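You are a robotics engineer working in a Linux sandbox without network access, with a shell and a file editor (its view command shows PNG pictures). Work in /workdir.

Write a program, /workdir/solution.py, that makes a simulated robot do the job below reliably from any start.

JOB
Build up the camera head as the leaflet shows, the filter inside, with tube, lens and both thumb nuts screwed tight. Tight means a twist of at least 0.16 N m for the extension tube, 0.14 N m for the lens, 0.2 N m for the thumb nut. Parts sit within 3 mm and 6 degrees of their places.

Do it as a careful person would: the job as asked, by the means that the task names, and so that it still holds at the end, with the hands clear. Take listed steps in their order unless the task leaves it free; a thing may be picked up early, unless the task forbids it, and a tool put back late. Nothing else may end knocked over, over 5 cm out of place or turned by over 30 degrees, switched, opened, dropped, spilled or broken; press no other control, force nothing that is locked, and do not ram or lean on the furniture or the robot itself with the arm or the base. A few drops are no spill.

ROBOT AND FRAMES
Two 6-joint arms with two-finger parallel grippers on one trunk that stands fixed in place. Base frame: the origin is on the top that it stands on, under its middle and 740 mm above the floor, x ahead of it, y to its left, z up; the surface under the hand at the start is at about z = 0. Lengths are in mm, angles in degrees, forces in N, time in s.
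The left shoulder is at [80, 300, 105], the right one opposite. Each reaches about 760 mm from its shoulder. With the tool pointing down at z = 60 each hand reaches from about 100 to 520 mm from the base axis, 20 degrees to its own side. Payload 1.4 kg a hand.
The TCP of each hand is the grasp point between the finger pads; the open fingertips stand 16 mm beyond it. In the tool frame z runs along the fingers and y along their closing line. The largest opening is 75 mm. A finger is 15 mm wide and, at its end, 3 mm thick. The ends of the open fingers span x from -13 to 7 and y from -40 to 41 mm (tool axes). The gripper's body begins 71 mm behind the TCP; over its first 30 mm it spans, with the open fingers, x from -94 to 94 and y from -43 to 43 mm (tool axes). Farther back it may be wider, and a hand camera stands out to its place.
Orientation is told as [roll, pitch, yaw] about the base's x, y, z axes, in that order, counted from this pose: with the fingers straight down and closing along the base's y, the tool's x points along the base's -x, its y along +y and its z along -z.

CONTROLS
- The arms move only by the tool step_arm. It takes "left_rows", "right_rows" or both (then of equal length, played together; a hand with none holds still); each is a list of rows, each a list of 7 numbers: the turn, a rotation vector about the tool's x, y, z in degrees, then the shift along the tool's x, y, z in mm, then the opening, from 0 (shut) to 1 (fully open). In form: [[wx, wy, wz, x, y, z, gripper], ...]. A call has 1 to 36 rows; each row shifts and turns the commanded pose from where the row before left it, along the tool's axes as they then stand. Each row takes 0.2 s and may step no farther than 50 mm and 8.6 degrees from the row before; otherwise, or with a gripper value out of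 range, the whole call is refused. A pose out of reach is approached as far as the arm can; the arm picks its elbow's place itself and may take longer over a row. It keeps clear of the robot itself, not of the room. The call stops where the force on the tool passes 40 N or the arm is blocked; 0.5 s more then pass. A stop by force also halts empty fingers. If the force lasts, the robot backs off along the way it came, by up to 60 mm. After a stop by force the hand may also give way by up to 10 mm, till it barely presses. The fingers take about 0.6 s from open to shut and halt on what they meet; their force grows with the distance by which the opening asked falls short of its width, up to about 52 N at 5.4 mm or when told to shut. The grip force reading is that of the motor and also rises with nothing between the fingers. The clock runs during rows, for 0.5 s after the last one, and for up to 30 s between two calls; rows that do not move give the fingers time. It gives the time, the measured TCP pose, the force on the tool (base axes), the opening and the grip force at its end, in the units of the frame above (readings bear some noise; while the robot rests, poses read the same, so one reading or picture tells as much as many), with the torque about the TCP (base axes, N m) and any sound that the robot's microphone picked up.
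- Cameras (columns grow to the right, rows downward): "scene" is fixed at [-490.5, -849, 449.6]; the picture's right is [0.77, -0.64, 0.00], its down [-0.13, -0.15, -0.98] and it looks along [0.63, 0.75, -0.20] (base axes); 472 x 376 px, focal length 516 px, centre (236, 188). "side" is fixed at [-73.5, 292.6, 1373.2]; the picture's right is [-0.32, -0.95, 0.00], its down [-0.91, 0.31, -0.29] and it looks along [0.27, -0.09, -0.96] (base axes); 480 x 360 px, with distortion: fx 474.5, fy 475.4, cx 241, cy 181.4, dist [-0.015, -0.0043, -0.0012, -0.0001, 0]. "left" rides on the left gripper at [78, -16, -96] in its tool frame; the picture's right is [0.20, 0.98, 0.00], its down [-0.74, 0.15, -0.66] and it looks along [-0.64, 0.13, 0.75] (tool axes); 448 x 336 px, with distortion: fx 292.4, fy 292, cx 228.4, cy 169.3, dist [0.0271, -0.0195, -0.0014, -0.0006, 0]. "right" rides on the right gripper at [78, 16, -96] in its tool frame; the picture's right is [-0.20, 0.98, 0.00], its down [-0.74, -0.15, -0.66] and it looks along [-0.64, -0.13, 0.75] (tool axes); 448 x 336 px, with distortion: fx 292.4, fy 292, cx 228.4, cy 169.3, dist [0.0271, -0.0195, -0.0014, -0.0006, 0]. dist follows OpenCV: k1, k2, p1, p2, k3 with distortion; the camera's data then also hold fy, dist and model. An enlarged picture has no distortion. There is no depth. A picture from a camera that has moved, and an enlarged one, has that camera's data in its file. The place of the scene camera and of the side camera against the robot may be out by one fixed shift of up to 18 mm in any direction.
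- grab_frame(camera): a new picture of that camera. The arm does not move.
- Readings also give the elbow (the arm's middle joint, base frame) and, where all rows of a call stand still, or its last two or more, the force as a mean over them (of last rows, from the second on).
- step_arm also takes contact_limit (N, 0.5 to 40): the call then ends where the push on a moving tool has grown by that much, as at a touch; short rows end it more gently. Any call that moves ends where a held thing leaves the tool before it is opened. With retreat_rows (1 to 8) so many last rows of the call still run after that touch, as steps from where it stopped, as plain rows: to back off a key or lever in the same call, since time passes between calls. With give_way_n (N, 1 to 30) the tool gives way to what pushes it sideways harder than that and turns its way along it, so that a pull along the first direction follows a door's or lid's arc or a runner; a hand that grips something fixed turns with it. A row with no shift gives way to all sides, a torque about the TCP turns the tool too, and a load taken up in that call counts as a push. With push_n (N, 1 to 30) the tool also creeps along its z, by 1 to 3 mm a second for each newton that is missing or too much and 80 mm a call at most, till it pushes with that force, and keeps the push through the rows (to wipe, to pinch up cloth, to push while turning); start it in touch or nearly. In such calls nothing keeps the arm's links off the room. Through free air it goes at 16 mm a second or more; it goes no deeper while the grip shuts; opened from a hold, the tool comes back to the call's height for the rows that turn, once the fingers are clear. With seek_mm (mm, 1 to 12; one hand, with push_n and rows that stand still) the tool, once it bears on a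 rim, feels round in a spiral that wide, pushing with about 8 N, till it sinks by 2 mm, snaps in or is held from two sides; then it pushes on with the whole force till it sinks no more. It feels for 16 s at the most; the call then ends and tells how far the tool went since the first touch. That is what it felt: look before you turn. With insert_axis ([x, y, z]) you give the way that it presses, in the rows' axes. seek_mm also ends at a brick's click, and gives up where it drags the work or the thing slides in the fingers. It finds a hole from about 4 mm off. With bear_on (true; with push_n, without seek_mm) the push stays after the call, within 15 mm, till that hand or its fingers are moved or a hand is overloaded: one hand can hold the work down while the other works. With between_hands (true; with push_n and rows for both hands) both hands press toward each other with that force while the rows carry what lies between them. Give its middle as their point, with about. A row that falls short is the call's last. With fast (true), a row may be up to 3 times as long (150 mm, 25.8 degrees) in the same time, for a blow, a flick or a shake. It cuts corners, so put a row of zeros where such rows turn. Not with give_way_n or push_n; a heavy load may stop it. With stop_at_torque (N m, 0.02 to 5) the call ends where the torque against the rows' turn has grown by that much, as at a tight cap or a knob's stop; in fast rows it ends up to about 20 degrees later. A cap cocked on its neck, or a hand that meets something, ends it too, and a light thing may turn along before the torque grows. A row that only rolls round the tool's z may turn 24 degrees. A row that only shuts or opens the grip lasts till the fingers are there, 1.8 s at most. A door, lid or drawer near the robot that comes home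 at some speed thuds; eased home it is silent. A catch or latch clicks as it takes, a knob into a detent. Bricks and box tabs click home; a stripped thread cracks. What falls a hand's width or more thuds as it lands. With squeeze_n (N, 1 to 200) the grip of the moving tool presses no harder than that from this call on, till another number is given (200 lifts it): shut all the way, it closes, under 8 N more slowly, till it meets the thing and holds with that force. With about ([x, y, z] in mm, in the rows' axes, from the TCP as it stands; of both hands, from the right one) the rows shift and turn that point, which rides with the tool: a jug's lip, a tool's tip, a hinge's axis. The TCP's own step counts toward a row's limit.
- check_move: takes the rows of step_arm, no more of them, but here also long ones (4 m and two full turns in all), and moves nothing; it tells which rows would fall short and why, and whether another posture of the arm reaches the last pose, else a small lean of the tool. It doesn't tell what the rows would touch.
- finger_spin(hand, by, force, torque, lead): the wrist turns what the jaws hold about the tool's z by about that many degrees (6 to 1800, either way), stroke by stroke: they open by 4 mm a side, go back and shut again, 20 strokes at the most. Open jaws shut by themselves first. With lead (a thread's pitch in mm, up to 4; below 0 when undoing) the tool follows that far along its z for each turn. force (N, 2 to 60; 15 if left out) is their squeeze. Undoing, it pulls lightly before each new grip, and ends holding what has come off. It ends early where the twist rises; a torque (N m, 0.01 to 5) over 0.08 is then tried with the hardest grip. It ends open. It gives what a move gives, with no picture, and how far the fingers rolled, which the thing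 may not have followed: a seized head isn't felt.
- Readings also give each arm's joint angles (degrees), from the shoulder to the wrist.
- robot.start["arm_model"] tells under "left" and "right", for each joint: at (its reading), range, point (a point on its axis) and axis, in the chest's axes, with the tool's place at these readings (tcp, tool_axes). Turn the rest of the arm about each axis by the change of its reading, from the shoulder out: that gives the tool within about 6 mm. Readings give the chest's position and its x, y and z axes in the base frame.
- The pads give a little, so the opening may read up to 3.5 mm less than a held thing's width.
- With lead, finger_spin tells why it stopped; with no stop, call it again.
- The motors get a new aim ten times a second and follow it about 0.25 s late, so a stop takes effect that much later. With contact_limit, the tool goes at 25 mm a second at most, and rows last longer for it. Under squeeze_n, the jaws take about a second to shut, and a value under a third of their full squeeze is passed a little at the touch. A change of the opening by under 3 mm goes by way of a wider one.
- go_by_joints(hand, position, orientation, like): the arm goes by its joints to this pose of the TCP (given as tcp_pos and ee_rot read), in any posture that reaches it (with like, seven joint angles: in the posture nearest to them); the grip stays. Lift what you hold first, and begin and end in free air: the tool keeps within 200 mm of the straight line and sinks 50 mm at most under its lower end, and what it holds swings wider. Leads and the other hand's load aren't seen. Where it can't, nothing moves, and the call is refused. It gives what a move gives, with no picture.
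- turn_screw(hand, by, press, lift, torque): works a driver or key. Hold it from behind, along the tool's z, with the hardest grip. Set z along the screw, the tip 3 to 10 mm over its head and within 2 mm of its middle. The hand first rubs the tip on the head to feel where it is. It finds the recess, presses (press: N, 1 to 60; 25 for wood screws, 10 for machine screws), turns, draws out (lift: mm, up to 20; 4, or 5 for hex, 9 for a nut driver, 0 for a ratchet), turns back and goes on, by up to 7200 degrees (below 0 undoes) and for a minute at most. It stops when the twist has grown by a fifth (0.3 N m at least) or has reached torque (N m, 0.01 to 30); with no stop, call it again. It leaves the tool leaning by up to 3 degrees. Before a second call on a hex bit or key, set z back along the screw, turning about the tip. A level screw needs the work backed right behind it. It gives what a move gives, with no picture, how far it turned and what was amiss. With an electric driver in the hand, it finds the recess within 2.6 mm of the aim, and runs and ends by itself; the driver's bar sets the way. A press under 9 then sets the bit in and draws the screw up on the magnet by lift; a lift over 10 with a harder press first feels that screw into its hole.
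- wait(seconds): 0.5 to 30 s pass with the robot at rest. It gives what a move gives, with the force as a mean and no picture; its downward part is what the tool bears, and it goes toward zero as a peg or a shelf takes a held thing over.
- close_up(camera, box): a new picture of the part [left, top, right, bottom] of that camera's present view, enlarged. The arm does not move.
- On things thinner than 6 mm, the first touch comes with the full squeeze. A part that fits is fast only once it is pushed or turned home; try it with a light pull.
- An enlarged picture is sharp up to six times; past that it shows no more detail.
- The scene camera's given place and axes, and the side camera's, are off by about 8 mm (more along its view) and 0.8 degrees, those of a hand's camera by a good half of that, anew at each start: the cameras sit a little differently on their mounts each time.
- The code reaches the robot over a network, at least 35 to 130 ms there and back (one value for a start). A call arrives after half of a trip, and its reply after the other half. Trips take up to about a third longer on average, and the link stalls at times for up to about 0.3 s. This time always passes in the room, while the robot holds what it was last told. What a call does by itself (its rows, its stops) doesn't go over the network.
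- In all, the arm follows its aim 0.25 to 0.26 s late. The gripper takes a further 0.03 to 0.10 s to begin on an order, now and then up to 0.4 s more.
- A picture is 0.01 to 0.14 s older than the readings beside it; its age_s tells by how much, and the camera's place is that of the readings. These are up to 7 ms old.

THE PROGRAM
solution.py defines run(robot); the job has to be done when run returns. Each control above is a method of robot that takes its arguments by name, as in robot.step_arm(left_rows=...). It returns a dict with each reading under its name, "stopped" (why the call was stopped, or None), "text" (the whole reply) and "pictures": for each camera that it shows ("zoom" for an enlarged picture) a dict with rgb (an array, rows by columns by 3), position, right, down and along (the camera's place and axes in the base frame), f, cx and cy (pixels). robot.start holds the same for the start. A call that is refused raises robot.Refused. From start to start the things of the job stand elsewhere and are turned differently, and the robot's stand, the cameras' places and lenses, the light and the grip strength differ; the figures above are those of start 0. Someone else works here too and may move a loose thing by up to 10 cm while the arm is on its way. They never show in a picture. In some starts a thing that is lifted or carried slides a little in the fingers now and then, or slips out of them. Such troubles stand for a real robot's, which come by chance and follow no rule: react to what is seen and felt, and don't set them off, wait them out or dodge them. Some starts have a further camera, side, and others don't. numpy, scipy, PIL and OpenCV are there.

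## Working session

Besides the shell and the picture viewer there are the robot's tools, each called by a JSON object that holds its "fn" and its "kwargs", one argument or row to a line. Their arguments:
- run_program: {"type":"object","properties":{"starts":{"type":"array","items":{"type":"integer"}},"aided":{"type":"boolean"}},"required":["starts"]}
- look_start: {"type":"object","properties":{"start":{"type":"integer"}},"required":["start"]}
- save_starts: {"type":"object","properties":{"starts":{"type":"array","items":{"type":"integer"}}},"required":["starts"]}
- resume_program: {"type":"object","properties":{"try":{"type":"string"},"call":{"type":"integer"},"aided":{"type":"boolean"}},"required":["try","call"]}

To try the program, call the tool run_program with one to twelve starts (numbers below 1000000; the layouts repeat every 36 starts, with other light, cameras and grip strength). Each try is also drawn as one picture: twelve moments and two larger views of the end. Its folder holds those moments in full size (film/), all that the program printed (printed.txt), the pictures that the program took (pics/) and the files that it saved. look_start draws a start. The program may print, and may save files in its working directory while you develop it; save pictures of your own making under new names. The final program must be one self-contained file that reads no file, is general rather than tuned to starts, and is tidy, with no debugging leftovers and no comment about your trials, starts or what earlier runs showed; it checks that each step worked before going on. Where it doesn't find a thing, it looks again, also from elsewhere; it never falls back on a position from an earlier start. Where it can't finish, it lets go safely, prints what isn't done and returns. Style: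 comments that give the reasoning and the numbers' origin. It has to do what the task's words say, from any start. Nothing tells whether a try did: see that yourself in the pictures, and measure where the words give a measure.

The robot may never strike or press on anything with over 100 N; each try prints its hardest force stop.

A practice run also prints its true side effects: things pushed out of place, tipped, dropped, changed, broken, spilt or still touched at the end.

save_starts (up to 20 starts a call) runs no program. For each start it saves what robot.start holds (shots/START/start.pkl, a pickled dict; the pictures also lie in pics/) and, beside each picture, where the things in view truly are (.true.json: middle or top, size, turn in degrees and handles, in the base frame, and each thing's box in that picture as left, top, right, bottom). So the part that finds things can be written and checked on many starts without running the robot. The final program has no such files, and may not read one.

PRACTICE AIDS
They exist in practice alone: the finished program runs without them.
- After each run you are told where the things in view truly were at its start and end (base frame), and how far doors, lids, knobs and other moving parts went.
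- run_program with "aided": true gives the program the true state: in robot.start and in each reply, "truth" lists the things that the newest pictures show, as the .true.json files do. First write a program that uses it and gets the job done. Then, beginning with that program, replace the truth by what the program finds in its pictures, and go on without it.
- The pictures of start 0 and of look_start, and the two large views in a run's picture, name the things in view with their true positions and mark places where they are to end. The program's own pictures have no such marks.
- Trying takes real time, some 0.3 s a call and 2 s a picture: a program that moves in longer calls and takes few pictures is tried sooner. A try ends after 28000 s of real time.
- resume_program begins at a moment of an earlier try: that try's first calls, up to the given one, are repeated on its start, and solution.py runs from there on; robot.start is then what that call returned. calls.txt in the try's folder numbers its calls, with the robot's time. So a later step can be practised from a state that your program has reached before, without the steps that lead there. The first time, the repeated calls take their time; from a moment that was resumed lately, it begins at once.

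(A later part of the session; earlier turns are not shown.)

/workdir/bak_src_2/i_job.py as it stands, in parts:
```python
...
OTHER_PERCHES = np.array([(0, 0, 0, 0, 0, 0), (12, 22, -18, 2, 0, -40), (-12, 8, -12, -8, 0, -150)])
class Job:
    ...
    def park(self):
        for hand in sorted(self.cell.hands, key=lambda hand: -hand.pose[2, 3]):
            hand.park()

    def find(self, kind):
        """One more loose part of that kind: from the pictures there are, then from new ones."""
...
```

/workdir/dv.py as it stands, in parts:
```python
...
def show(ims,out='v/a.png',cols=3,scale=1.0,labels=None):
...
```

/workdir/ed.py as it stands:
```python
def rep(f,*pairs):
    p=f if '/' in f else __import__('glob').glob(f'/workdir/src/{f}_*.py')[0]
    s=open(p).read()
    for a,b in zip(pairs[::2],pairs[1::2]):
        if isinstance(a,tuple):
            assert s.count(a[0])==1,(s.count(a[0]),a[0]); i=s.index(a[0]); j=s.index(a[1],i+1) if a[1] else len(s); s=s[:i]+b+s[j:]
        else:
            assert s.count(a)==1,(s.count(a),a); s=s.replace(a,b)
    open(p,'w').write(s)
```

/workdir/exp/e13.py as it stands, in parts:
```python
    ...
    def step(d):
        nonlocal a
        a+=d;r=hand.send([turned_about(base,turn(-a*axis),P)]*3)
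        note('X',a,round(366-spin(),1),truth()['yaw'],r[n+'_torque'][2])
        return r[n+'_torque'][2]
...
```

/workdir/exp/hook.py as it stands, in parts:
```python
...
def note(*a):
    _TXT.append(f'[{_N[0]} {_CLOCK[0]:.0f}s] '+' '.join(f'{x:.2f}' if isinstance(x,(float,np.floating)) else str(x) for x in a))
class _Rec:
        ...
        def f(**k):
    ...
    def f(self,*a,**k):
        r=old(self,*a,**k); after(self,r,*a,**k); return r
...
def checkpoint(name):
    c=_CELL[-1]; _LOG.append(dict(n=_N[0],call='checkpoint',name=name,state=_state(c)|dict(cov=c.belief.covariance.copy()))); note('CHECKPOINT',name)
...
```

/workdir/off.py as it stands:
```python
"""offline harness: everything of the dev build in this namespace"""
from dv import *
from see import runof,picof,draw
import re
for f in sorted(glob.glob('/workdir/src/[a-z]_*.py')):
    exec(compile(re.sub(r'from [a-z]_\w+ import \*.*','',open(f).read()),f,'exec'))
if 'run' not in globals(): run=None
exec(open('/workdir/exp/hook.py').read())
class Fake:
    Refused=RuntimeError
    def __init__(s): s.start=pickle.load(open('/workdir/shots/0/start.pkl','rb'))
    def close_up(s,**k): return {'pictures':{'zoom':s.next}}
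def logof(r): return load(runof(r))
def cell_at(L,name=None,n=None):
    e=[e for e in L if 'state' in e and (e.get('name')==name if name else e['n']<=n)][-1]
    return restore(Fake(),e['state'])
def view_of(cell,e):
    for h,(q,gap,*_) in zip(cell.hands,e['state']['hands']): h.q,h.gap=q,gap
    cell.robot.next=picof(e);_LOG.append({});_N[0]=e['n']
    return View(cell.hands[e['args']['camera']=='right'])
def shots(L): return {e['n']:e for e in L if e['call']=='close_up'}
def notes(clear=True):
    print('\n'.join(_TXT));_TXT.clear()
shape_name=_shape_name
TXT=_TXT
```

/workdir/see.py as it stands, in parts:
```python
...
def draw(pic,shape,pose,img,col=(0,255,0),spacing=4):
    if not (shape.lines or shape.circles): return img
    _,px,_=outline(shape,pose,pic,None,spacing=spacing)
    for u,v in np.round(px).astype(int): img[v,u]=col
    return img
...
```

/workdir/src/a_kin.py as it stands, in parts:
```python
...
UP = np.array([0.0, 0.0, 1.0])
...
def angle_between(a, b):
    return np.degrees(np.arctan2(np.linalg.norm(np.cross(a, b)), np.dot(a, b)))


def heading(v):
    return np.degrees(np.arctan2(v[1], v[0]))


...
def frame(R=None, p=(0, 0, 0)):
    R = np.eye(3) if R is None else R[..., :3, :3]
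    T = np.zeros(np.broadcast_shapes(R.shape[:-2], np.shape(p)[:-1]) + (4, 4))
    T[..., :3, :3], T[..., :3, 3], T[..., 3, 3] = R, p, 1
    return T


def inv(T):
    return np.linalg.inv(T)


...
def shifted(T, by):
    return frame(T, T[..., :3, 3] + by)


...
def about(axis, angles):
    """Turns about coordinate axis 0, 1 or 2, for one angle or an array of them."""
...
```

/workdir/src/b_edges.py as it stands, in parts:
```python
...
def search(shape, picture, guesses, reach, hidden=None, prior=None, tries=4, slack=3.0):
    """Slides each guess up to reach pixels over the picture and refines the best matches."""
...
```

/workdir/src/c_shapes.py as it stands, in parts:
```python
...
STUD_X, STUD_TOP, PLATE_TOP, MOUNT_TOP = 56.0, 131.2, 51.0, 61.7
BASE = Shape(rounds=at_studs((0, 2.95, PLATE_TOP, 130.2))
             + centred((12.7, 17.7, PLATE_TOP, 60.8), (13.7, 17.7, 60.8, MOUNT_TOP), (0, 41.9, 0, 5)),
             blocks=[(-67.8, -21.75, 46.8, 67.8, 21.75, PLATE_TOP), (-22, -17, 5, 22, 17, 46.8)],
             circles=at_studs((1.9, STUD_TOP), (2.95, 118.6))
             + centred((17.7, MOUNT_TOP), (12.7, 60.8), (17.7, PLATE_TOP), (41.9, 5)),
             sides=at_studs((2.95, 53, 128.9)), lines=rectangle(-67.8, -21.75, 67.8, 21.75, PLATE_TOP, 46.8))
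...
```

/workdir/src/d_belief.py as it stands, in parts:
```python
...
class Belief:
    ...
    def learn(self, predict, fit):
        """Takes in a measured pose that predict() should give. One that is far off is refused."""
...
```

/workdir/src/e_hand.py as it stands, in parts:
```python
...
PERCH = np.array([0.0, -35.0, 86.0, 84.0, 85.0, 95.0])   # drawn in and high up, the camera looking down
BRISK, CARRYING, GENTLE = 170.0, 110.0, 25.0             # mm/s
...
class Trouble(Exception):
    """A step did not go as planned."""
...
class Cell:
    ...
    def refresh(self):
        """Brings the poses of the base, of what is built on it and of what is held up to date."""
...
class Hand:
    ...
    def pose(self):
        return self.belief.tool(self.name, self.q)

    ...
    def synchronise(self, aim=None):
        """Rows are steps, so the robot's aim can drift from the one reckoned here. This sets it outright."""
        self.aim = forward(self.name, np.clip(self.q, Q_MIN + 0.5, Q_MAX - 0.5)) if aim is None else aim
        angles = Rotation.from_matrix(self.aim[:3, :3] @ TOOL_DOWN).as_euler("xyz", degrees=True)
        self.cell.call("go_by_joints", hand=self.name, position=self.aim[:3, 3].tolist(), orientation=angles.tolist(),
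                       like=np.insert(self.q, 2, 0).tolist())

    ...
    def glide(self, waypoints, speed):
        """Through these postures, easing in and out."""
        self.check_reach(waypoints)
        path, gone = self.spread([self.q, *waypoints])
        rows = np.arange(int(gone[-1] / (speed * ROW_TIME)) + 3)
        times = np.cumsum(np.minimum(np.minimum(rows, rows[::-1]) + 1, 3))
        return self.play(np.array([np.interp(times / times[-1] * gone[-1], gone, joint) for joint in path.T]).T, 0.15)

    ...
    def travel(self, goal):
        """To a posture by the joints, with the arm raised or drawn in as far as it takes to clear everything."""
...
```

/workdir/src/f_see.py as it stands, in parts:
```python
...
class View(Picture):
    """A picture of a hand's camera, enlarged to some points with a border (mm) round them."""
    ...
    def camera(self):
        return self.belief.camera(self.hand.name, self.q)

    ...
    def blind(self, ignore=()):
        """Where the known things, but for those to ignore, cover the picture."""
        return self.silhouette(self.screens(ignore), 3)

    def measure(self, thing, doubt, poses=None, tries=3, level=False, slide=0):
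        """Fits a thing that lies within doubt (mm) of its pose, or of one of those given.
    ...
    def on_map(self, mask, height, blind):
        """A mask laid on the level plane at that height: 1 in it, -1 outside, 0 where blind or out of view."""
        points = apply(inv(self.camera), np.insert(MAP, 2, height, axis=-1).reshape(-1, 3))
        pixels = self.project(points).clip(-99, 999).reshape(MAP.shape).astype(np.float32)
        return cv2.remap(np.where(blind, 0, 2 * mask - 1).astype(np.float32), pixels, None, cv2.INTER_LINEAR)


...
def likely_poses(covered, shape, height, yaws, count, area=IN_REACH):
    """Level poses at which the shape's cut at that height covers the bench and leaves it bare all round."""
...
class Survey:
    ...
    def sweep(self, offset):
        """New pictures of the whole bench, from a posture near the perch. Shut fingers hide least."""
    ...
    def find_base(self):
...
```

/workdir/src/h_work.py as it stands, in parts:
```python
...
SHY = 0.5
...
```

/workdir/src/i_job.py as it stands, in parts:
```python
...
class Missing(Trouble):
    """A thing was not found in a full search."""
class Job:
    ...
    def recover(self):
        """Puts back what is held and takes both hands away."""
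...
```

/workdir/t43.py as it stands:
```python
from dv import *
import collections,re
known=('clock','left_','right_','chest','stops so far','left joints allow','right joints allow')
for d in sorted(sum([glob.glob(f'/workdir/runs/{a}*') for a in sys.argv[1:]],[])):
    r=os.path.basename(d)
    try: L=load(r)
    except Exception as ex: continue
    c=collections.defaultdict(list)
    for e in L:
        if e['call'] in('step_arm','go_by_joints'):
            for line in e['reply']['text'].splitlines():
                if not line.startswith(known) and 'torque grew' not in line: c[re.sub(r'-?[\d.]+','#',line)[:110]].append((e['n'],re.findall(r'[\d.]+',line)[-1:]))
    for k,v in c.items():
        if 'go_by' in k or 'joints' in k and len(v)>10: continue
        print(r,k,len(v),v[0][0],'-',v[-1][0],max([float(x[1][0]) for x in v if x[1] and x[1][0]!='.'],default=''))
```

```bash
cd /workdir; python3 - <<'E'
from ed import rep
rep('h','SHY = 0.5\n','','shy + SHY * (','shy + 0.5 * (')
rep('f',('''    view = View(hand)
    expected, slopes''','''def learn_base'''),'''    for offset in OTHER_PERCHES:
        hand.travel(PERCH + offset)
        view = View(hand)
        expected, slopes = hand.belief.slopes(predict)
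        prior = expected, inv(4 * slopes @ hand.belief.covariance @ slopes.T)
        fit = search(view.gripper, view, [shifted(expected, z * UP) for z in range(-12, 13, 4)], 45, prior=prior)
        if fit.score > 0.55 and hand.belief.learn(predict, fit):
            return
    raise Missing(f"the {hand.name} fingers do not show in their camera")


''',
('def learn_base','def sight_base'),'',
'''    if not learn_base(view, view.measure(base, doubt, poses)):
        return False
    hand.cell.refresh()
    return True
''','''    fit = view.measure(base, doubt, poses)
    learnt = is_base(fit) and hand.belief.learn(lambda: inv(view.camera) @ hand.belief.pose("base"), fit)
    hand.cell.refresh()
    return learnt
''',
'def sight_base(','''def is_base(fit):
    return fit.score > 0.66 and fit.count > 60


def sight_base(''',
'''            if fit.score > 0.66 and fit.count > 60:
''','''            if is_base(fit):
''',
'''    def find_base(self):
        cell, guesses = self.cell, []
''','''    def find_base(self):
        for offset in OTHER_PERCHES:
            self.sweep(offset)
            if self.spot_base():
                return
        raise Missing("the camera base is nowhere to be seen")

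    def spot_base(self):
        cell, guesses = self.cell, []
''',
'''        hand.park()
        return good >= count
''','''        hand.park()
        if good < 3:
            raise Trouble(f"the {hand.name} camera gets too few clear views of the base")
''')
rep('e','''class Thing:
''','''class Missing(Trouble):
    """A thing was not found in a full search."""


class Thing:
''')
rep('i',('class Missing','class Job'),'',
('''    def get_ready(self):''','''        checkpoint('mapped')'''),'''    def persist(self, step, *arguments):
        """Does a step of looking, and begins it anew if a move in it goes wrong."""
        for tries_left in (2, 1, 0):
            try:
                return step(*arguments)
            except Trouble as trouble:
                note('TROUBLE', trouble)  #DEV
                if not tries_left or isinstance(trouble, Missing):
                    raise
                self.recover()

    def get_ready(self):
        cell, survey = self.cell, self.survey
        for hand in cell.hands:
            hand.glide([hand.q + (0, -3, -16, 6, 0, 0)], CARRYING)   # straight up: a stud may stand between the fingers
            hand.synchronise()
            hand.glide([np.r_[hand.q[0], -20, 80, 84, 90, 0], PERCH], BRISK)
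            self.persist(sight_fingers, hand)
        self.persist(survey.find_base)
        for hand in cell.hands:
            self.persist(survey.calibrate, hand)
        self.persist(survey.map_bench)
''','if not survey.find(kind):','if not self.persist(survey.find, kind):',
'''        cell.park()
        for t in cell''','''        for t in cell''')
E
sed -n '/def get_ready/,/def choose/p' src/i_job.py | head -5; (python3 dry.py 2 -q $(seq 0 17) > /tmp/d1.txt 2>&1; echo done >> /tmp/d1.txt) & timeout 575 python3 dry.py 2 $(echo 31 32 20 18 19 28 29 35 24 25 26 33); cat /tmp/d1.txt
```

```text
    def get_ready(self):
        cell, survey = self.cell, self.survey
        for hand in cell.hands:
            hand.glide([hand.q + (0, -3, -16, 6, 0, 0)], CARRYING)   # straight up: a stud may stand between the fingers
            hand.synchronise()
31 37s filL-0:2.5 tubL-0:2.9 [25,72] lenL-5:2.9 spaL-45:2.4 spaL-35:1.2 ligL20:2.8 nutL15:2.8 nutL15:2.8
32 36s filR5:1.5~6 tubR15:2.8 [25,72] lenR15:2.9 spaR25:2.6 spaL25:2.4 ligR25:2.8 nutR15:2.8 nutR25:2.8
20 41s filL-25:1.6> filL-0:2.5 tubL15:2.9 [25,72] lenL-10:2.9 spaL20:2.6 spaL25:2.6 ligL-10:2.8 nutL-25:2.8 nutL15:2.8
18 31s filL20:2.4 tubR10:2.9 [25,72] lenL20:2.8 spaR25:2.6 spaL25:2.5 ligR25:2.8 nutL-35:2.1 nutR25:2.8
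19 39s filL-0:2.5 tubL-0:2.9 [25,72] lenL-5:2.9 spaR25:2.6 spaL20:2.5 ligR30:2.6 nutR20:2.8 nutL15:2.8
28 45s filL30:1.9> filL-0:2.5 tubL-0:3.0 [20,56] lenL-5:2.9 spaL25:2.6 spaL45:2.3 ligL-10:2.2 nutL15:2.8 nutL20:2.8
29 47s filL-35:1.9> filR-10:2.5 tubL15:2.8 [25,72] lenL20:2.8 spaR25:2.6 spaL25:2.6 ligR20:2.7 nutR20:2.8 nutL-30:2.7
35 23s filL-0:2.5 tubL-0:3.0 [20,56] lenL-5:2.8~12 spaL25:2.6 spaL25:2.6 ligL25:2.7 nutL20:2.8 nutL20:2.8
24 27s filL-0:2.5 tubL-0:3.0 [20,56] lenL5:2.9 spaL25:2.6 spaL20:2.6 ligL30:2.7 nutL15:2.8 nutL15:2.8
25 52s filL-0:1.9> filR5:2.5 tubR-5:2.9 [25,72] lenR25:2.8 spaR25:2.6 spaR25:2.5 ligR25:2.8 nutR15:2.8 nutR-20:2.6
26 38s filR-0:2.5 tubR-0:3.0 [25,72] lenL35:2.7~18 spaR45:2.4 spaL25:2.5 ligL45:2.1 nutR15:2.8 nutR15:2.8
33 52s filR-15:1.9 tubR-5:2.9~6 [25,72] lenL45:2.6 spaR20:2.6 spaR25:2.6 ligR25:2.8 nutR-25:2.8 nutR20:2.8
```

```bash
cd /workdir; sleep 120; cat /tmp/d1.txt; python3 build.py exp/none.py
```

```text
2029 lines
```

{"fn": "run_program", "kwargs": {
  "starts": [180,181,182,183,184,185,188,189,190,192,195,211]
}}

```text
start 180: the program ran to its end; ended at 1473 s after 614 calls; force stops 0; side effects: none; picture: runs/027_start180/film.png
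truly, at the start (base frame, mm): red filter middle [424.0, 453.0, 5.0], turned 92.0 degrees; ring light middle [384.0, -29.0, 8.0], turned 4.0 degrees; spacer middle [386.0, 175.0, 28.0], turned -169.0 degrees; spacer middle [289.0, 167.0, 28.0], turned -17.0 degrees; extension tube middle [182.0, 167.0, 9.0], turned -65.0 degrees; lens middle [492.0, 167.0, 19.0], turned 1.0 degrees; thumb nut middle [233.0, 32.0, 8.0], turned 79.0 degrees; thumb nut middle [300.0, 58.0, 8.0], turned 128.0 degrees; optics board middle [370.0, 320.0, 11.0], turned -90.0 degrees; light rest middle [361.0, -108.0, 6.0], turned -120.0 degrees; leaflet middle [646.0, 62.0, 133.0], turned -97.0 degrees
truly, at the end (base frame, mm): red filter middle [370.0, 100.0, 59.0], turned 3.0 degrees; ring light middle [370.0, 100.0, 116.0], turned -90.0 degrees; spacer middle [370.0, 44.0, 80.0], turned -45.0 degrees; spacer middle [371.0, 156.0, 80.0], turned -23.0 degrees; extension tube middle [370.0, 100.0, 65.0], turned 7.0 degrees; lens middle [370.0, 100.0, 88.0], turned -9.0 degrees; thumb nut middle [370.0, 156.0, 125.0], turned 114.0 degrees; thumb nut middle [370.0, 44.0, 125.0], turned 90.0 degrees; optics board middle [370.0, 320.0, 11.0], turned -90.0 degrees; light rest middle [361.0, -108.0, 6.0], turned -120.0 degrees
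the spacer does not show where it was put; trying again
[614 1473s] end real 2216.67 cpu 93.36

start 181: the program ran to its end; ended at 1791 s after 815 calls; force stops 0; side effects: none; picture: runs/027_start181/film.png
truly, at the start (base frame, mm): red filter middle [508.0, -21.0, 5.0], turned 168.0 degrees; ring light middle [260.0, -314.0, 8.0], turned -34.0 degrees; spacer middle [377.0, -25.0, 28.0], turned 166.0 degrees; spacer middle [442.0, -117.0, 28.0], turned -48.0 degrees; extension tube middle [249.0, 158.0, 13.0], turned -174.0 degrees; lens middle [513.0, -249.0, 19.0], turned -73.0 degrees; thumb nut middle [303.0, -156.0, 8.0], turned -73.0 degrees; thumb nut middle [498.0, -432.0, 8.0], turned 169.0 degrees; light rest middle [331.0, -289.0, 6.0], turned -57.0 degrees; optics board middle [330.0, 112.0, 11.0], turned -78.0 degrees; leaflet middle [671.0, -200.0, 133.0], turned -87.0 degrees; box of nitrile gloves middle [690.0, 380.0, 33.0], turned -86.0 degrees
truly, at the end (base frame, mm): red filter middle [370.0, -150.0, 59.0], turned -98.0 degrees; ring light middle [370.0, -150.0, 116.0], turned 90.0 degrees; spacer middle [371.0, -94.0, 80.0], turned -116.0 degrees; spacer middle [371.0, -206.0, 80.0], turned -84.0 degrees; extension tube middle [370.0, -150.0, 65.0], turned 58.0 degrees; lens middle [370.0, -150.0, 88.0], turned 85.0 degrees; thumb nut middle [370.0, -206.0, 125.0], turned -124.0 degrees; thumb nut middle [370.0, -94.0, 125.0], turned -166.0 degrees; light rest middle [331.0, -289.0, 6.0], turned -57.0 degrees; optics board middle [330.0, 112.0, 11.0], turned -78.0 degrees
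the filter does not go in; trying again
the right arm has no free way; trying again
the extension tube is not where it was; trying again
the lens does not show where it was put; trying again
[815 1791s] end real 2610.06 cpu 107.36

start 182: the program ran to its end; ended at 1618 s after 728 calls; force stops 0; side effects: none; picture: runs/027_start182/film.png
truly, at the start (base frame, mm): red filter middle [347.0, -135.0, 5.0], turned 41.0 degrees; ring light middle [207.0, -416.0, 8.0], turned -51.0 degrees; spacer middle [413.0, 107.0, 34.0], turned 140.0 degrees; spacer middle [260.0, -8.0, 28.0], turned -13.0 degrees; extension tube middle [430.0, -145.0, 9.0], turned -80.0 degrees; lens middle [491.0, 257.0, 19.0], turned -115.0 degrees; thumb nut middle [207.0, 102.0, 8.0], turned -70.0 degrees; thumb nut middle [213.0, -374.0, 8.0], turned -150.0 degrees; light rest middle [410.0, -270.0, 6.0], turned -90.0 degrees; optics board middle [370.0, 170.0, 11.0], turned -90.0 degrees; box of nitrile gloves middle [690.0, 480.0, 33.0], turned -86.0 degrees; leaflet middle [667.0, 11.0, 133.0], turned -95.0 degrees
truly, at the end (base frame, mm): red filter middle [370.0, -50.0, 59.0], turned -113.0 degrees; ring light middle [370.0, -50.0, 116.0], turned 90.0 degrees; spacer middle [371.0, 6.0, 80.0], turned -177.0 degrees; spacer middle [370.0, -106.0, 80.0], turned 49.0 degrees; extension tube middle [370.0, -50.0, 65.0], turned 56.0 degrees; lens middle [370.0, -50.0, 88.0], turned -123.0 degrees; thumb nut middle [370.0, -106.0, 125.0], turned -152.0 degrees; thumb nut middle [370.0, 6.0, 125.0], turned -178.0 degrees; optics board middle [370.0, 170.0, 11.0], turned -90.0 degrees; light rest middle [410.0, -270.0, 6.0], turned -90.0 degrees
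a pose is out of the left arm's reach; trying again
[728 1618s] end real 2420.07 cpu 113.56

start 183: the program ran to its end; ended at 137 s after 70 calls; force stops 0; side effects: none; picture: runs/027_start183/film.png
truly, at the start (base frame, mm): red filter middle [256.0, 261.0, 5.0], turned 85.0 degrees; ring light middle [254.0, -67.0, 8.0], turned 0.0 degrees; spacer middle [434.0, 133.0, 28.0], turned -97.0 degrees; spacer middle [302.0, 72.0, 28.0], turned 104.0 degrees; extension tube middle [275.0, 8.0, 9.0], turned -65.0 degrees; lens middle [429.0, -72.0, 19.0], turned -118.0 degrees; thumb nut middle [295.0, -296.0, 8.0], turned 106.0 degrees; thumb nut middle [335.0, -178.0, 8.0], turned 172.0 degrees; optics board middle [370.0, 270.0, 11.0], turned -90.0 degrees; light rest middle [410.0, -170.0, 6.0], turned -90.0 degrees; leaflet middle [653.0, 66.0, 133.0], turned -81.0 degrees; box of nitrile gloves middle [690.0, 580.0, 33.0], turned -86.0 degrees
truly, at the end (base frame, mm): red filter middle [256.0, 261.0, 5.0], turned 85.0 degrees; ring light middle [254.0, -67.0, 8.0], turned 0.0 degrees; spacer middle [434.0, 133.0, 28.0], turned -97.0 degrees; spacer middle [302.0, 72.0, 28.0], turned 104.0 degrees; extension tube middle [275.0, 8.0, 9.0], turned -65.0 degrees; lens middle [429.0, -72.0, 19.0], turned -118.0 degrees; thumb nut middle [295.0, -296.0, 8.0], turned 106.0 degrees; thumb nut middle [335.0, -178.0, 8.0], turned 172.0 degrees; optics board middle [370.0, 270.0, 11.0], turned -90.0 degrees; light rest middle [410.0, -170.0, 6.0], turned -90.0 degrees
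Stopped: the camera base is nowhere to be seen. Not built in: filter, extension tube, lens, spacer, spacer, ring light, thumb nut, thumb nut.
[70 137s] end real 192.23 cpu 18.08

start 184: the program ran to its end; ended at 1633 s after 739 calls; force stops 0; side effects: none; picture: runs/027_start184/film.png
truly, at the start (base frame, mm): red filter middle [412.0, 111.0, 5.0], turned 2.0 degrees; ring light middle [267.0, -212.0, 8.0], turned -176.0 degrees; spacer middle [201.0, 26.0, 28.0], turned -71.0 degrees; spacer middle [442.0, -102.0, 28.0], turned 16.0 degrees; extension tube middle [189.0, -131.0, 9.0], turned -55.0 degrees; lens middle [230.0, -37.0, 19.0], turned -106.0 degrees; thumb nut middle [326.0, 2.0, 8.0], turned 114.0 degrees; thumb nut middle [291.0, -392.0, 8.0], turned -132.0 degrees; light rest middle [360.0, -320.0, 6.0], turned -90.0 degrees; optics board middle [320.0, 120.0, 11.0], turned -90.0 degrees; box of nitrile gloves middle [640.0, 430.0, 33.0], turned -86.0 degrees; leaflet middle [608.0, -24.0, 133.0], turned -84.0 degrees
truly, at the end (base frame, mm): red filter middle [320.0, -100.0, 59.0], turned -52.0 degrees; ring light middle [320.0, -100.0, 116.0], turned -90.0 degrees; spacer middle [321.0, -44.0, 80.0], turned -5.0 degrees; spacer middle [320.0, -156.0, 80.0], turned 93.0 degrees; extension tube middle [320.0, -100.0, 65.0], turned -54.0 degrees; lens middle [320.0, -100.0, 88.0], turned -145.0 degrees; thumb nut middle [320.0, -156.0, 125.0], turned 83.0 degrees; thumb nut middle [320.0, -44.0, 125.0], turned -118.0 degrees; optics board middle [320.0, 120.0, 11.0], turned -90.0 degrees; light rest middle [360.0, -320.0, 6.0], turned -90.0 degrees
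the filter is not where it was; trying again
the filter does not go in; trying again
[739 1633s] end real 2443.95 cpu 107.69

start 185: the program ran to its end; ended at 1686 s after 752 calls; force stops 0; side effects: none; picture: runs/027_start185/film.png
truly, at the start (base frame, mm): red filter middle [293.0, 124.0, 5.0], turned -54.0 degrees; ring light middle [484.0, -106.0, 8.0], turned 84.0 degrees; spacer middle [263.0, 186.0, 28.0], turned -68.0 degrees; spacer middle [280.0, -25.0, 28.0], turned -167.0 degrees; extension tube middle [479.0, 182.0, 13.0], turned -46.0 degrees; lens middle [211.0, 181.0, 19.0], turned -94.0 degrees; thumb nut middle [134.0, -96.0, 8.0], turned 77.0 degrees; thumb nut middle [221.0, -138.0, 8.0], turned -14.0 degrees; optics board middle [413.0, 193.0, 11.0], turned -102.0 degrees; light rest middle [410.0, -170.0, 6.0], turned -90.0 degrees; leaflet middle [647.0, -43.0, 133.0], turned -91.0 degrees; box of nitrile gloves middle [690.0, 580.0, 33.0], turned -86.0 degrees
truly, at the end (base frame, mm): red filter middle [370.0, 50.0, 59.0], turned 104.0 degrees; ring light middle [370.0, 50.0, 116.0], turned 90.0 degrees; spacer middle [370.0, 106.0, 80.0], turned -115.0 degrees; spacer middle [370.0, -6.0, 80.0], turned 146.0 degrees; extension tube middle [370.0, 50.0, 65.0], turned -68.0 degrees; lens middle [370.0, 50.0, 88.0], turned -132.0 degrees; thumb nut middle [370.0, 106.0, 125.0], turned -130.0 degrees; thumb nut middle [370.0, -6.0, 125.0], turned 36.0 degrees; optics board middle [413.0, 193.0, 11.0], turned -102.0 degrees; light rest middle [410.0, -170.0, 6.0], turned -90.0 degrees
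the left arm has no free way; trying again
the left arm has no free way; trying again
the left arm has no free way; trying again
the left arm has no free way; trying again
[752 1686s] end real 2508.21 cpu 129.96

start 188: the program ran to its end; ended at 1507 s after 628 calls; force stops 0; side effects: none; picture: runs/027_start188/film.png
truly, at the start (base frame, mm): red filter middle [339.0, 558.0, 5.0], turned -169.0 degrees; ring light middle [488.0, -61.0, 15.0], turned 110.0 degrees; spacer middle [420.0, 520.0, 28.0], turned -162.0 degrees; spacer middle [541.0, 215.0, 28.0], turned -53.0 degrees; extension tube middle [305.0, 233.0, 9.0], turned 57.0 degrees; lens middle [471.0, 186.0, 19.0], turned 3.0 degrees; thumb nut middle [224.0, -185.0, 8.0], turned -119.0 degrees; thumb nut middle [251.0, -135.0, 8.0], turned 45.0 degrees; optics board middle [370.0, 370.0, 11.0], turned -90.0 degrees; light rest middle [456.0, -49.0, 6.0], turned -123.0 degrees; leaflet middle [677.0, 183.0, 133.0], turned -90.0 degrees
truly, at the end (base frame, mm): red filter middle [370.0, 150.0, 59.0], turned -53.0 degrees; ring light middle [370.0, 150.0, 116.0], turned 90.0 degrees; spacer middle [371.0, 206.0, 80.0], turned -166.0 degrees; spacer middle [370.0, 94.0, 80.0], turned -46.0 degrees; extension tube middle [370.0, 150.0, 65.0], turned 38.0 degrees; lens middle [370.0, 150.0, 88.0], turned 8.0 degrees; thumb nut middle [370.0, 206.0, 125.0], turned -66.0 degrees; thumb nut middle [370.0, 94.0, 125.0], turned 171.0 degrees; optics board middle [370.0, 370.0, 11.0], turned -90.0 degrees
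the filter is not where it was; trying again
the thumb nut does not show where it was put; trying again
the left arm has no free way; trying again
[628 1507s] end real 2265.62 cpu 104.57

start 189: the program ran to its end; ended at 1622 s after 716 calls; force stops 0; side effects: none; picture: runs/027_start189/film.png
truly, at the start (base frame, mm): red filter middle [158.0, 148.0, 5.0], turned -63.0 degrees; ring light middle [231.0, -230.0, 8.0], turned -19.0 degrees; spacer middle [509.0, 84.0, 28.0], turned 20.0 degrees; spacer middle [358.0, 344.0, 28.0], turned 38.0 degrees; extension tube middle [208.0, 11.0, 9.0], turned -82.0 degrees; lens middle [339.0, 39.0, 19.0], turned -9.0 degrees; thumb nut middle [479.0, -112.0, 8.0], turned -42.0 degrees; thumb nut middle [278.0, -14.0, 8.0], turned -157.0 degrees; light rest middle [410.0, -270.0, 6.0], turned -90.0 degrees; optics board middle [370.0, 170.0, 11.0], turned -90.0 degrees; leaflet middle [646.0, -61.0, 133.0], turned -94.0 degrees; box of nitrile gloves middle [690.0, 480.0, 33.0], turned -86.0 degrees
truly, at the end (base frame, mm): red filter middle [370.0, -50.0, 59.0], turned -101.0 degrees; ring light middle [370.0, -50.0, 116.0], turned 90.0 degrees; spacer middle [370.0, -106.0, 80.0], turned 39.0 degrees; spacer middle [370.0, 6.0, 80.0], turned 0.0 degrees; extension tube middle [370.0, -50.0, 65.0], turned 21.0 degrees; lens middle [370.0, -50.0, 88.0], turned 31.0 degrees; thumb nut middle [370.0, -106.0, 125.0], turned -82.0 degrees; thumb nut middle [370.0, 6.0, 125.0], turned -90.0 degrees; optics board middle [370.0, 170.0, 11.0], turned -90.0 degrees; light rest middle [410.0, -270.0, 6.0], turned -90.0 degrees
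the jaws did not shut squarely on the lens; trying again
the right arm stopped in row 9 (right hand): the held thing left the tool; the commanded pose is now the measured one; trying again
[716 1622s] end real 2443.84 cpu 102.01

start 190: the program ran to its end; ended at 1729 s after 742 calls; force stops 0; side effects: none; picture: runs/027_start190/film.png
truly, at the start (base frame, mm): red filter middle [326.0, -122.0, 5.0], turned 29.0 degrees; ring light middle [282.0, -335.0, 8.0], turned -144.0 degrees; spacer middle [447.0, 20.0, 28.0], turned 47.0 degrees; spacer middle [277.0, 163.0, 34.0], turned -147.0 degrees; extension tube middle [470.0, 146.0, 9.0], turned -158.0 degrees; lens middle [234.0, -73.0, 19.0], turned -40.0 degrees; thumb nut middle [321.0, -179.0, 8.0], turned -85.0 degrees; thumb nut middle [418.0, -100.0, 8.0], turned -138.0 degrees; light rest middle [389.0, -238.0, 6.0], turned -104.0 degrees; optics board middle [336.0, 180.0, 11.0], turned -101.0 degrees; leaflet middle [635.0, -148.0, 133.0], turned -95.0 degrees; box of nitrile gloves middle [690.0, 480.0, 33.0], turned -86.0 degrees
truly, at the end (base frame, mm): red filter middle [370.0, -50.0, 59.0], turned -4.0 degrees; ring light middle [370.0, -50.0, 116.0], turned -90.0 degrees; spacer middle [370.0, -106.0, 80.0], turned 99.0 degrees; spacer middle [371.0, 6.0, 80.0], turned 164.0 degrees; extension tube middle [370.0, -50.0, 65.0], turned 121.0 degrees; lens middle [370.0, -50.0, 88.0], turned 170.0 degrees; thumb nut middle [370.0, 6.0, 125.0], turned -87.0 degrees; thumb nut middle [370.0, -106.0, 125.0], turned 34.0 degrees; optics board middle [336.0, 180.0, 11.0], turned -101.0 degrees; light rest middle [389.0, -238.0, 6.0], turned -104.0 degrees
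the extension tube is not where it was; trying again
the lens is not where it was; trying again
the lens is not where it was; trying again
the lens does not show where it was put; trying again
[742 1729s] end real 2511.97 cpu 107.78

start 192: the program ran to its end; ended at 1722 s after 818 calls; force stops 0; side effects: none; picture: runs/027_start192/film.png
truly, at the start (base frame, mm): red filter middle [316.0, 55.0, 5.0], turned -1.0 degrees; ring light middle [389.0, -43.0, 8.0], turned -21.0 degrees; spacer middle [498.0, 306.0, 28.0], turned -56.0 degrees; spacer middle [517.0, 44.0, 28.0], turned 154.0 degrees; extension tube middle [464.0, 137.0, 9.0], turned 34.0 degrees; lens middle [297.0, 160.0, 19.0], turned -35.0 degrees; thumb nut middle [235.0, -123.0, 8.0], turned -124.0 degrees; thumb nut middle [333.0, -178.0, 8.0], turned -169.0 degrees; optics board middle [370.0, 270.0, 11.0], turned -90.0 degrees; light rest middle [410.0, -170.0, 6.0], turned -90.0 degrees; leaflet middle [662.0, 113.0, 133.0], turned -97.0 degrees; box of nitrile gloves middle [690.0, 580.0, 33.0], turned -86.0 degrees
truly, at the end (base frame, mm): red filter middle [370.0, 50.0, 59.0], turned 13.0 degrees; ring light middle [370.0, 50.0, 116.0], turned -90.0 degrees; spacer middle [370.0, 106.0, 80.0], turned -94.0 degrees; spacer middle [370.0, -6.0, 80.0], turned -173.0 degrees; extension tube middle [370.0, 50.0, 65.0], turned -76.0 degrees; lens middle [370.0, 50.0, 88.0], turned 86.0 degrees; thumb nut middle [370.0, 106.0, 125.0], turned 12.0 degrees; thumb nut middle [370.0, -6.0, 125.0], turned -148.0 degrees; optics board middle [370.0, 270.0, 11.0], turned -90.0 degrees; light rest middle [410.0, -170.0, 6.0], turned -90.0 degrees
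the filter does not go in; trying again
[818 1722s] end real 2603.88 cpu 124.34

start 195: the program ran to its end; ended at 1609 s after 662 calls; force stops 0; side effects: none; picture: runs/027_start195/film.png
truly, at the start (base frame, mm): red filter middle [126.0, 207.0, 5.0], turned 6.0 degrees; ring light middle [315.0, 6.0, 11.0], turned 72.0 degrees; spacer middle [367.0, 186.0, 28.0], turned 42.0 degrees; spacer middle [190.0, 230.0, 28.0], turned 111.0 degrees; extension tube middle [213.0, 158.0, 9.0], turned 49.0 degrees; lens middle [114.0, 437.0, 19.0], turned -8.0 degrees; thumb nut middle [193.0, 13.0, 8.0], turned -152.0 degrees; thumb nut middle [440.0, -193.0, 8.0], turned -121.0 degrees; optics board middle [320.0, 320.0, 11.0], turned -90.0 degrees; light rest middle [360.0, -120.0, 6.0], turned -90.0 degrees; leaflet middle [529.0, 123.0, 133.0], turned -89.0 degrees; box of nitrile gloves middle [640.0, 630.0, 33.0], turned -86.0 degrees
truly, at the end (base frame, mm): red filter middle [320.0, 100.0, 59.0], turned 88.0 degrees; ring light middle [320.0, 100.0, 116.0], turned 90.0 degrees; spacer middle [320.0, 44.0, 80.0], turned 94.0 degrees; spacer middle [320.0, 156.0, 80.0], turned 45.0 degrees; extension tube middle [320.0, 100.0, 65.0], turned 119.0 degrees; lens middle [320.0, 100.0, 88.0], turned 74.0 degrees; thumb nut middle [320.0, 44.0, 125.0], turned 111.0 degrees; thumb nut middle [320.0, 156.0, 125.0], turned 153.0 degrees; optics board middle [320.0, 320.0, 11.0], turned -90.0 degrees; light rest middle [360.0, -120.0, 6.0], turned -90.0 degrees; leaflet middle [529.0, 123.0, 133.0], turned -89.0 degrees
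the left arm fell short of a pose or met something; trying again
[662 1609s] end real 2426.05 cpu 114.24

start 211: the program ran to its end; ended at 1564 s after 668 calls; force stops 0; side effects: none; picture: runs/027_start211/film.png
truly, at the start (base frame, mm): red filter middle [208.0, 116.0, 5.0], turned -178.0 degrees; ring light middle [195.0, -18.0, 8.0], turned 0.0 degrees; spacer middle [147.0, 240.0, 28.0], turned 43.0 degrees; spacer middle [166.0, 123.0, 7.0], turned 153.0 degrees; extension tube middle [377.0, 24.0, 9.0], turned -9.0 degrees; lens middle [355.0, 380.0, 25.0], turned -117.0 degrees; thumb nut middle [133.0, -92.0, 8.0], turned -57.0 degrees; thumb nut middle [198.0, 56.0, 8.0], turned 68.0 degrees; optics board middle [360.0, 309.0, 11.0], turned -98.0 degrees; light rest middle [360.0, -120.0, 6.0], turned -90.0 degrees; leaflet middle [570.0, 15.0, 133.0], turned -95.0 degrees; box of nitrile gloves middle [640.0, 630.0, 33.0], turned -86.0 degrees
truly, at the end (base frame, mm): red filter middle [320.0, 100.0, 59.0], turned 94.0 degrees; ring light middle [320.0, 100.0, 116.0], turned -90.0 degrees; spacer middle [320.0, 156.0, 80.0], turned -166.0 degrees; spacer middle [320.0, 43.0, 80.0], turned 78.0 degrees; extension tube middle [320.0, 100.0, 65.0], turned -97.0 degrees; lens middle [320.0, 100.0, 88.0], turned -175.0 degrees; thumb nut middle [320.0, 156.0, 125.0], turned -29.0 degrees; thumb nut middle [320.0, 44.0, 125.0], turned 31.0 degrees; optics board middle [360.0, 309.0, 11.0], turned -98.0 degrees; light rest middle [360.0, -120.0, 6.0], turned -90.0 degrees
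the spacer does not show where it was put; trying again
the left arm has no free way; trying again
the left arm has no free way; trying again
the left arm has no free way; trying again
[668 1564s] end real 2385.10 cpu 116.88
```

```bash
cd /workdir; cat /tmp/d1.txt; python3 t43.py 027; grep BASE runs/027_start183/notes.txt | sort -k7 -n -r | head -8 | cut -c1-150; python3 see.py 027_start183 8:30 -r
```

```text
done
027_start189 stopped in row # (right hand): the held thing left the tool; the commanded pose is now the measured one 1 419 - 419 9.0
027_start195 left hand out of reach, approached as far as the arm can: row # (row #: the arm would meet the robot's body; s 1 101 - 101 0.0
[70 137s]    fit 58 left BASE 0.54 78 at [ 193.9 -584.1    5.1] tilt 17.69 moved [-14.1  -4.1   5.1]
[50 89s]    fit 34 left BASE 0.49 101 at [581.4 499.4  62.9] tilt 25.76 moved [-46.6  -8.6  62.9]
[70 137s]    fit 58 left BASE 0.48 109 at [ 293.6 -586.6    4.8] tilt 21.04 moved [-22.4 -26.6   4.8]
[50 89s]    fit 32 left BASE 0.46 131 at [622.3 523.   27.8] tilt 7.89 moved [-13.7  -9.   27.8]
[30 51s]    fit 18 left BASE 0.46 86 at [314.9 234.6  15.5] tilt 25.39 moved [22.9  2.6 15.5]
[70 137s]    fit 52 left BASE 0.45 75 at [685.6 493.  -10.2] tilt 26.70 moved [ 17.6  -7.  -10.2]
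[70 137s]    fit 62 right BASE 0.44 129 at [ 649. -506.  -36.] tilt 32.23 moved [ 61.  30. -36.]
[70 137s]    fit 54 left BASE 0.44 97 at [544.  107.7 -13. ] tilt 24.79 moved [ -8.   -4.3 -13. ]
```

View /workdir/v/a.png

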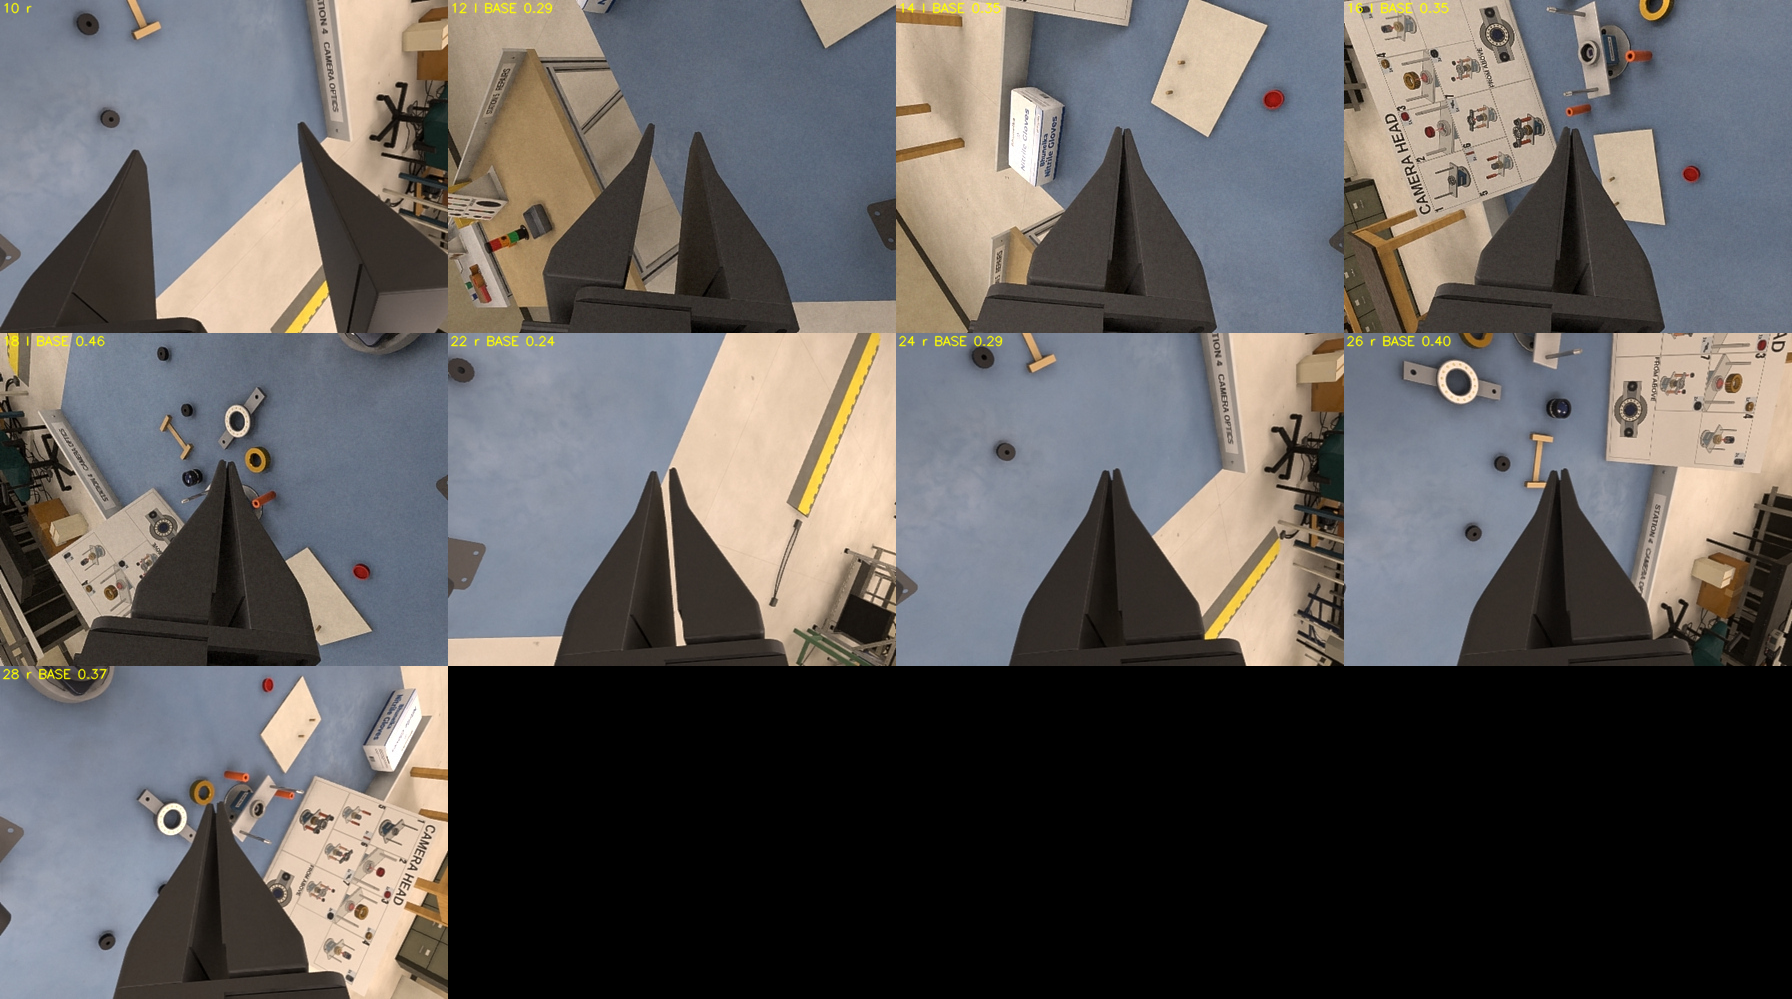

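```bash
cd /workdir; grep -E "fit (16|28) " runs/027_start183/notes.txt | cut -c1-150; cat > t47.py <<'E'
from off import *
L=logof('027_start183');S=shots(L);cell=cell_at(L,n=28);ims=[]
for n in (16,28):
    v=view_of(cell,S[n]);covered=v.on_map(~v.bench,PLATE_TOP,v.blind())
    for s,p in likely_poses(covered,BASE,PLATE_TOP-1,range(0,180,10),6): print(n,round(s,2),p[:2,3],heading(p[:3,0]).round())
    P=frame(about(2,90),(370,50,0));f=v.measure(Thing(BASE,P),40,[P@frame(about(2,y)) for y in range(-12,13,4)],tries=5);print(f.score,f.count,(v.camera@f.pose)[:3,3],angle_between((v.camera@f.pose)[:3,2],UP))
    img=v.rgb.copy();draw(v,BASE,inv(v.camera)@P,img,(255,0,255),2);draw(v,BASE,f.pose,img,spacing=2);ims+=[img]
show(ims,cols=2,scale=2)
E
python3 t47.py
```

```text
[30 51s]    fit 28 right BASE 0.37 104 at [280.7 -46.8 -44.1] tilt 3.14 moved [ 36.7  13.2 -44.1]
[30 51s]    fit 28 right BASE 0.36 116 at [275.   27.8  -4.6] tilt 13.77 moved [19.  51.8 -4.6]
[30 51s]    fit 28 right BASE 0.31 122 at [356.  201.9  11.9] tilt 6.52 moved [ 0.   9.9 11.9]
[30 51s]    fit 16 left BASE 0.35 115 at [350.9 188.5  48.7] tilt 9.14 moved [ 6.9 -3.5 48.7]
[30 51s]    fit 16 left BASE 0.24 124 at [291.1 282.5  55.5] tilt 7.22 moved [-20.9  18.5  55.5]
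[30 51s]    fit 16 left BASE 0.35 135 at [305.2 234.3  54.6] tilt 16.19 moved [-6.8  2.3 54.6]
16 1.02 [348. 192.] 0.0
16 1.0 [312. 236.] 90.0
16 0.98 [312. 268.] 90.0
16 0.95 [356.  28.] 130.0
16 0.94 [368.  84.] 30.0
16 0.88 [400. 104.] 20.0
0.8234165645777789 140 [378.99  45.66  11.36] 1.4910445959751437
28 1.13 [244. -60.] 10.0
28 1.06 [256. -24.] 80.0
28 1.03 [356. 192.] 0.0
28 1.01 [308. 236.] 90.0
28 0.98 [416. 140.] 20.0
28 0.97 [308. 276.] 90.0
0.7782302077538935 124 [385.81  67.54  16.44] 3.3830347542289303
```

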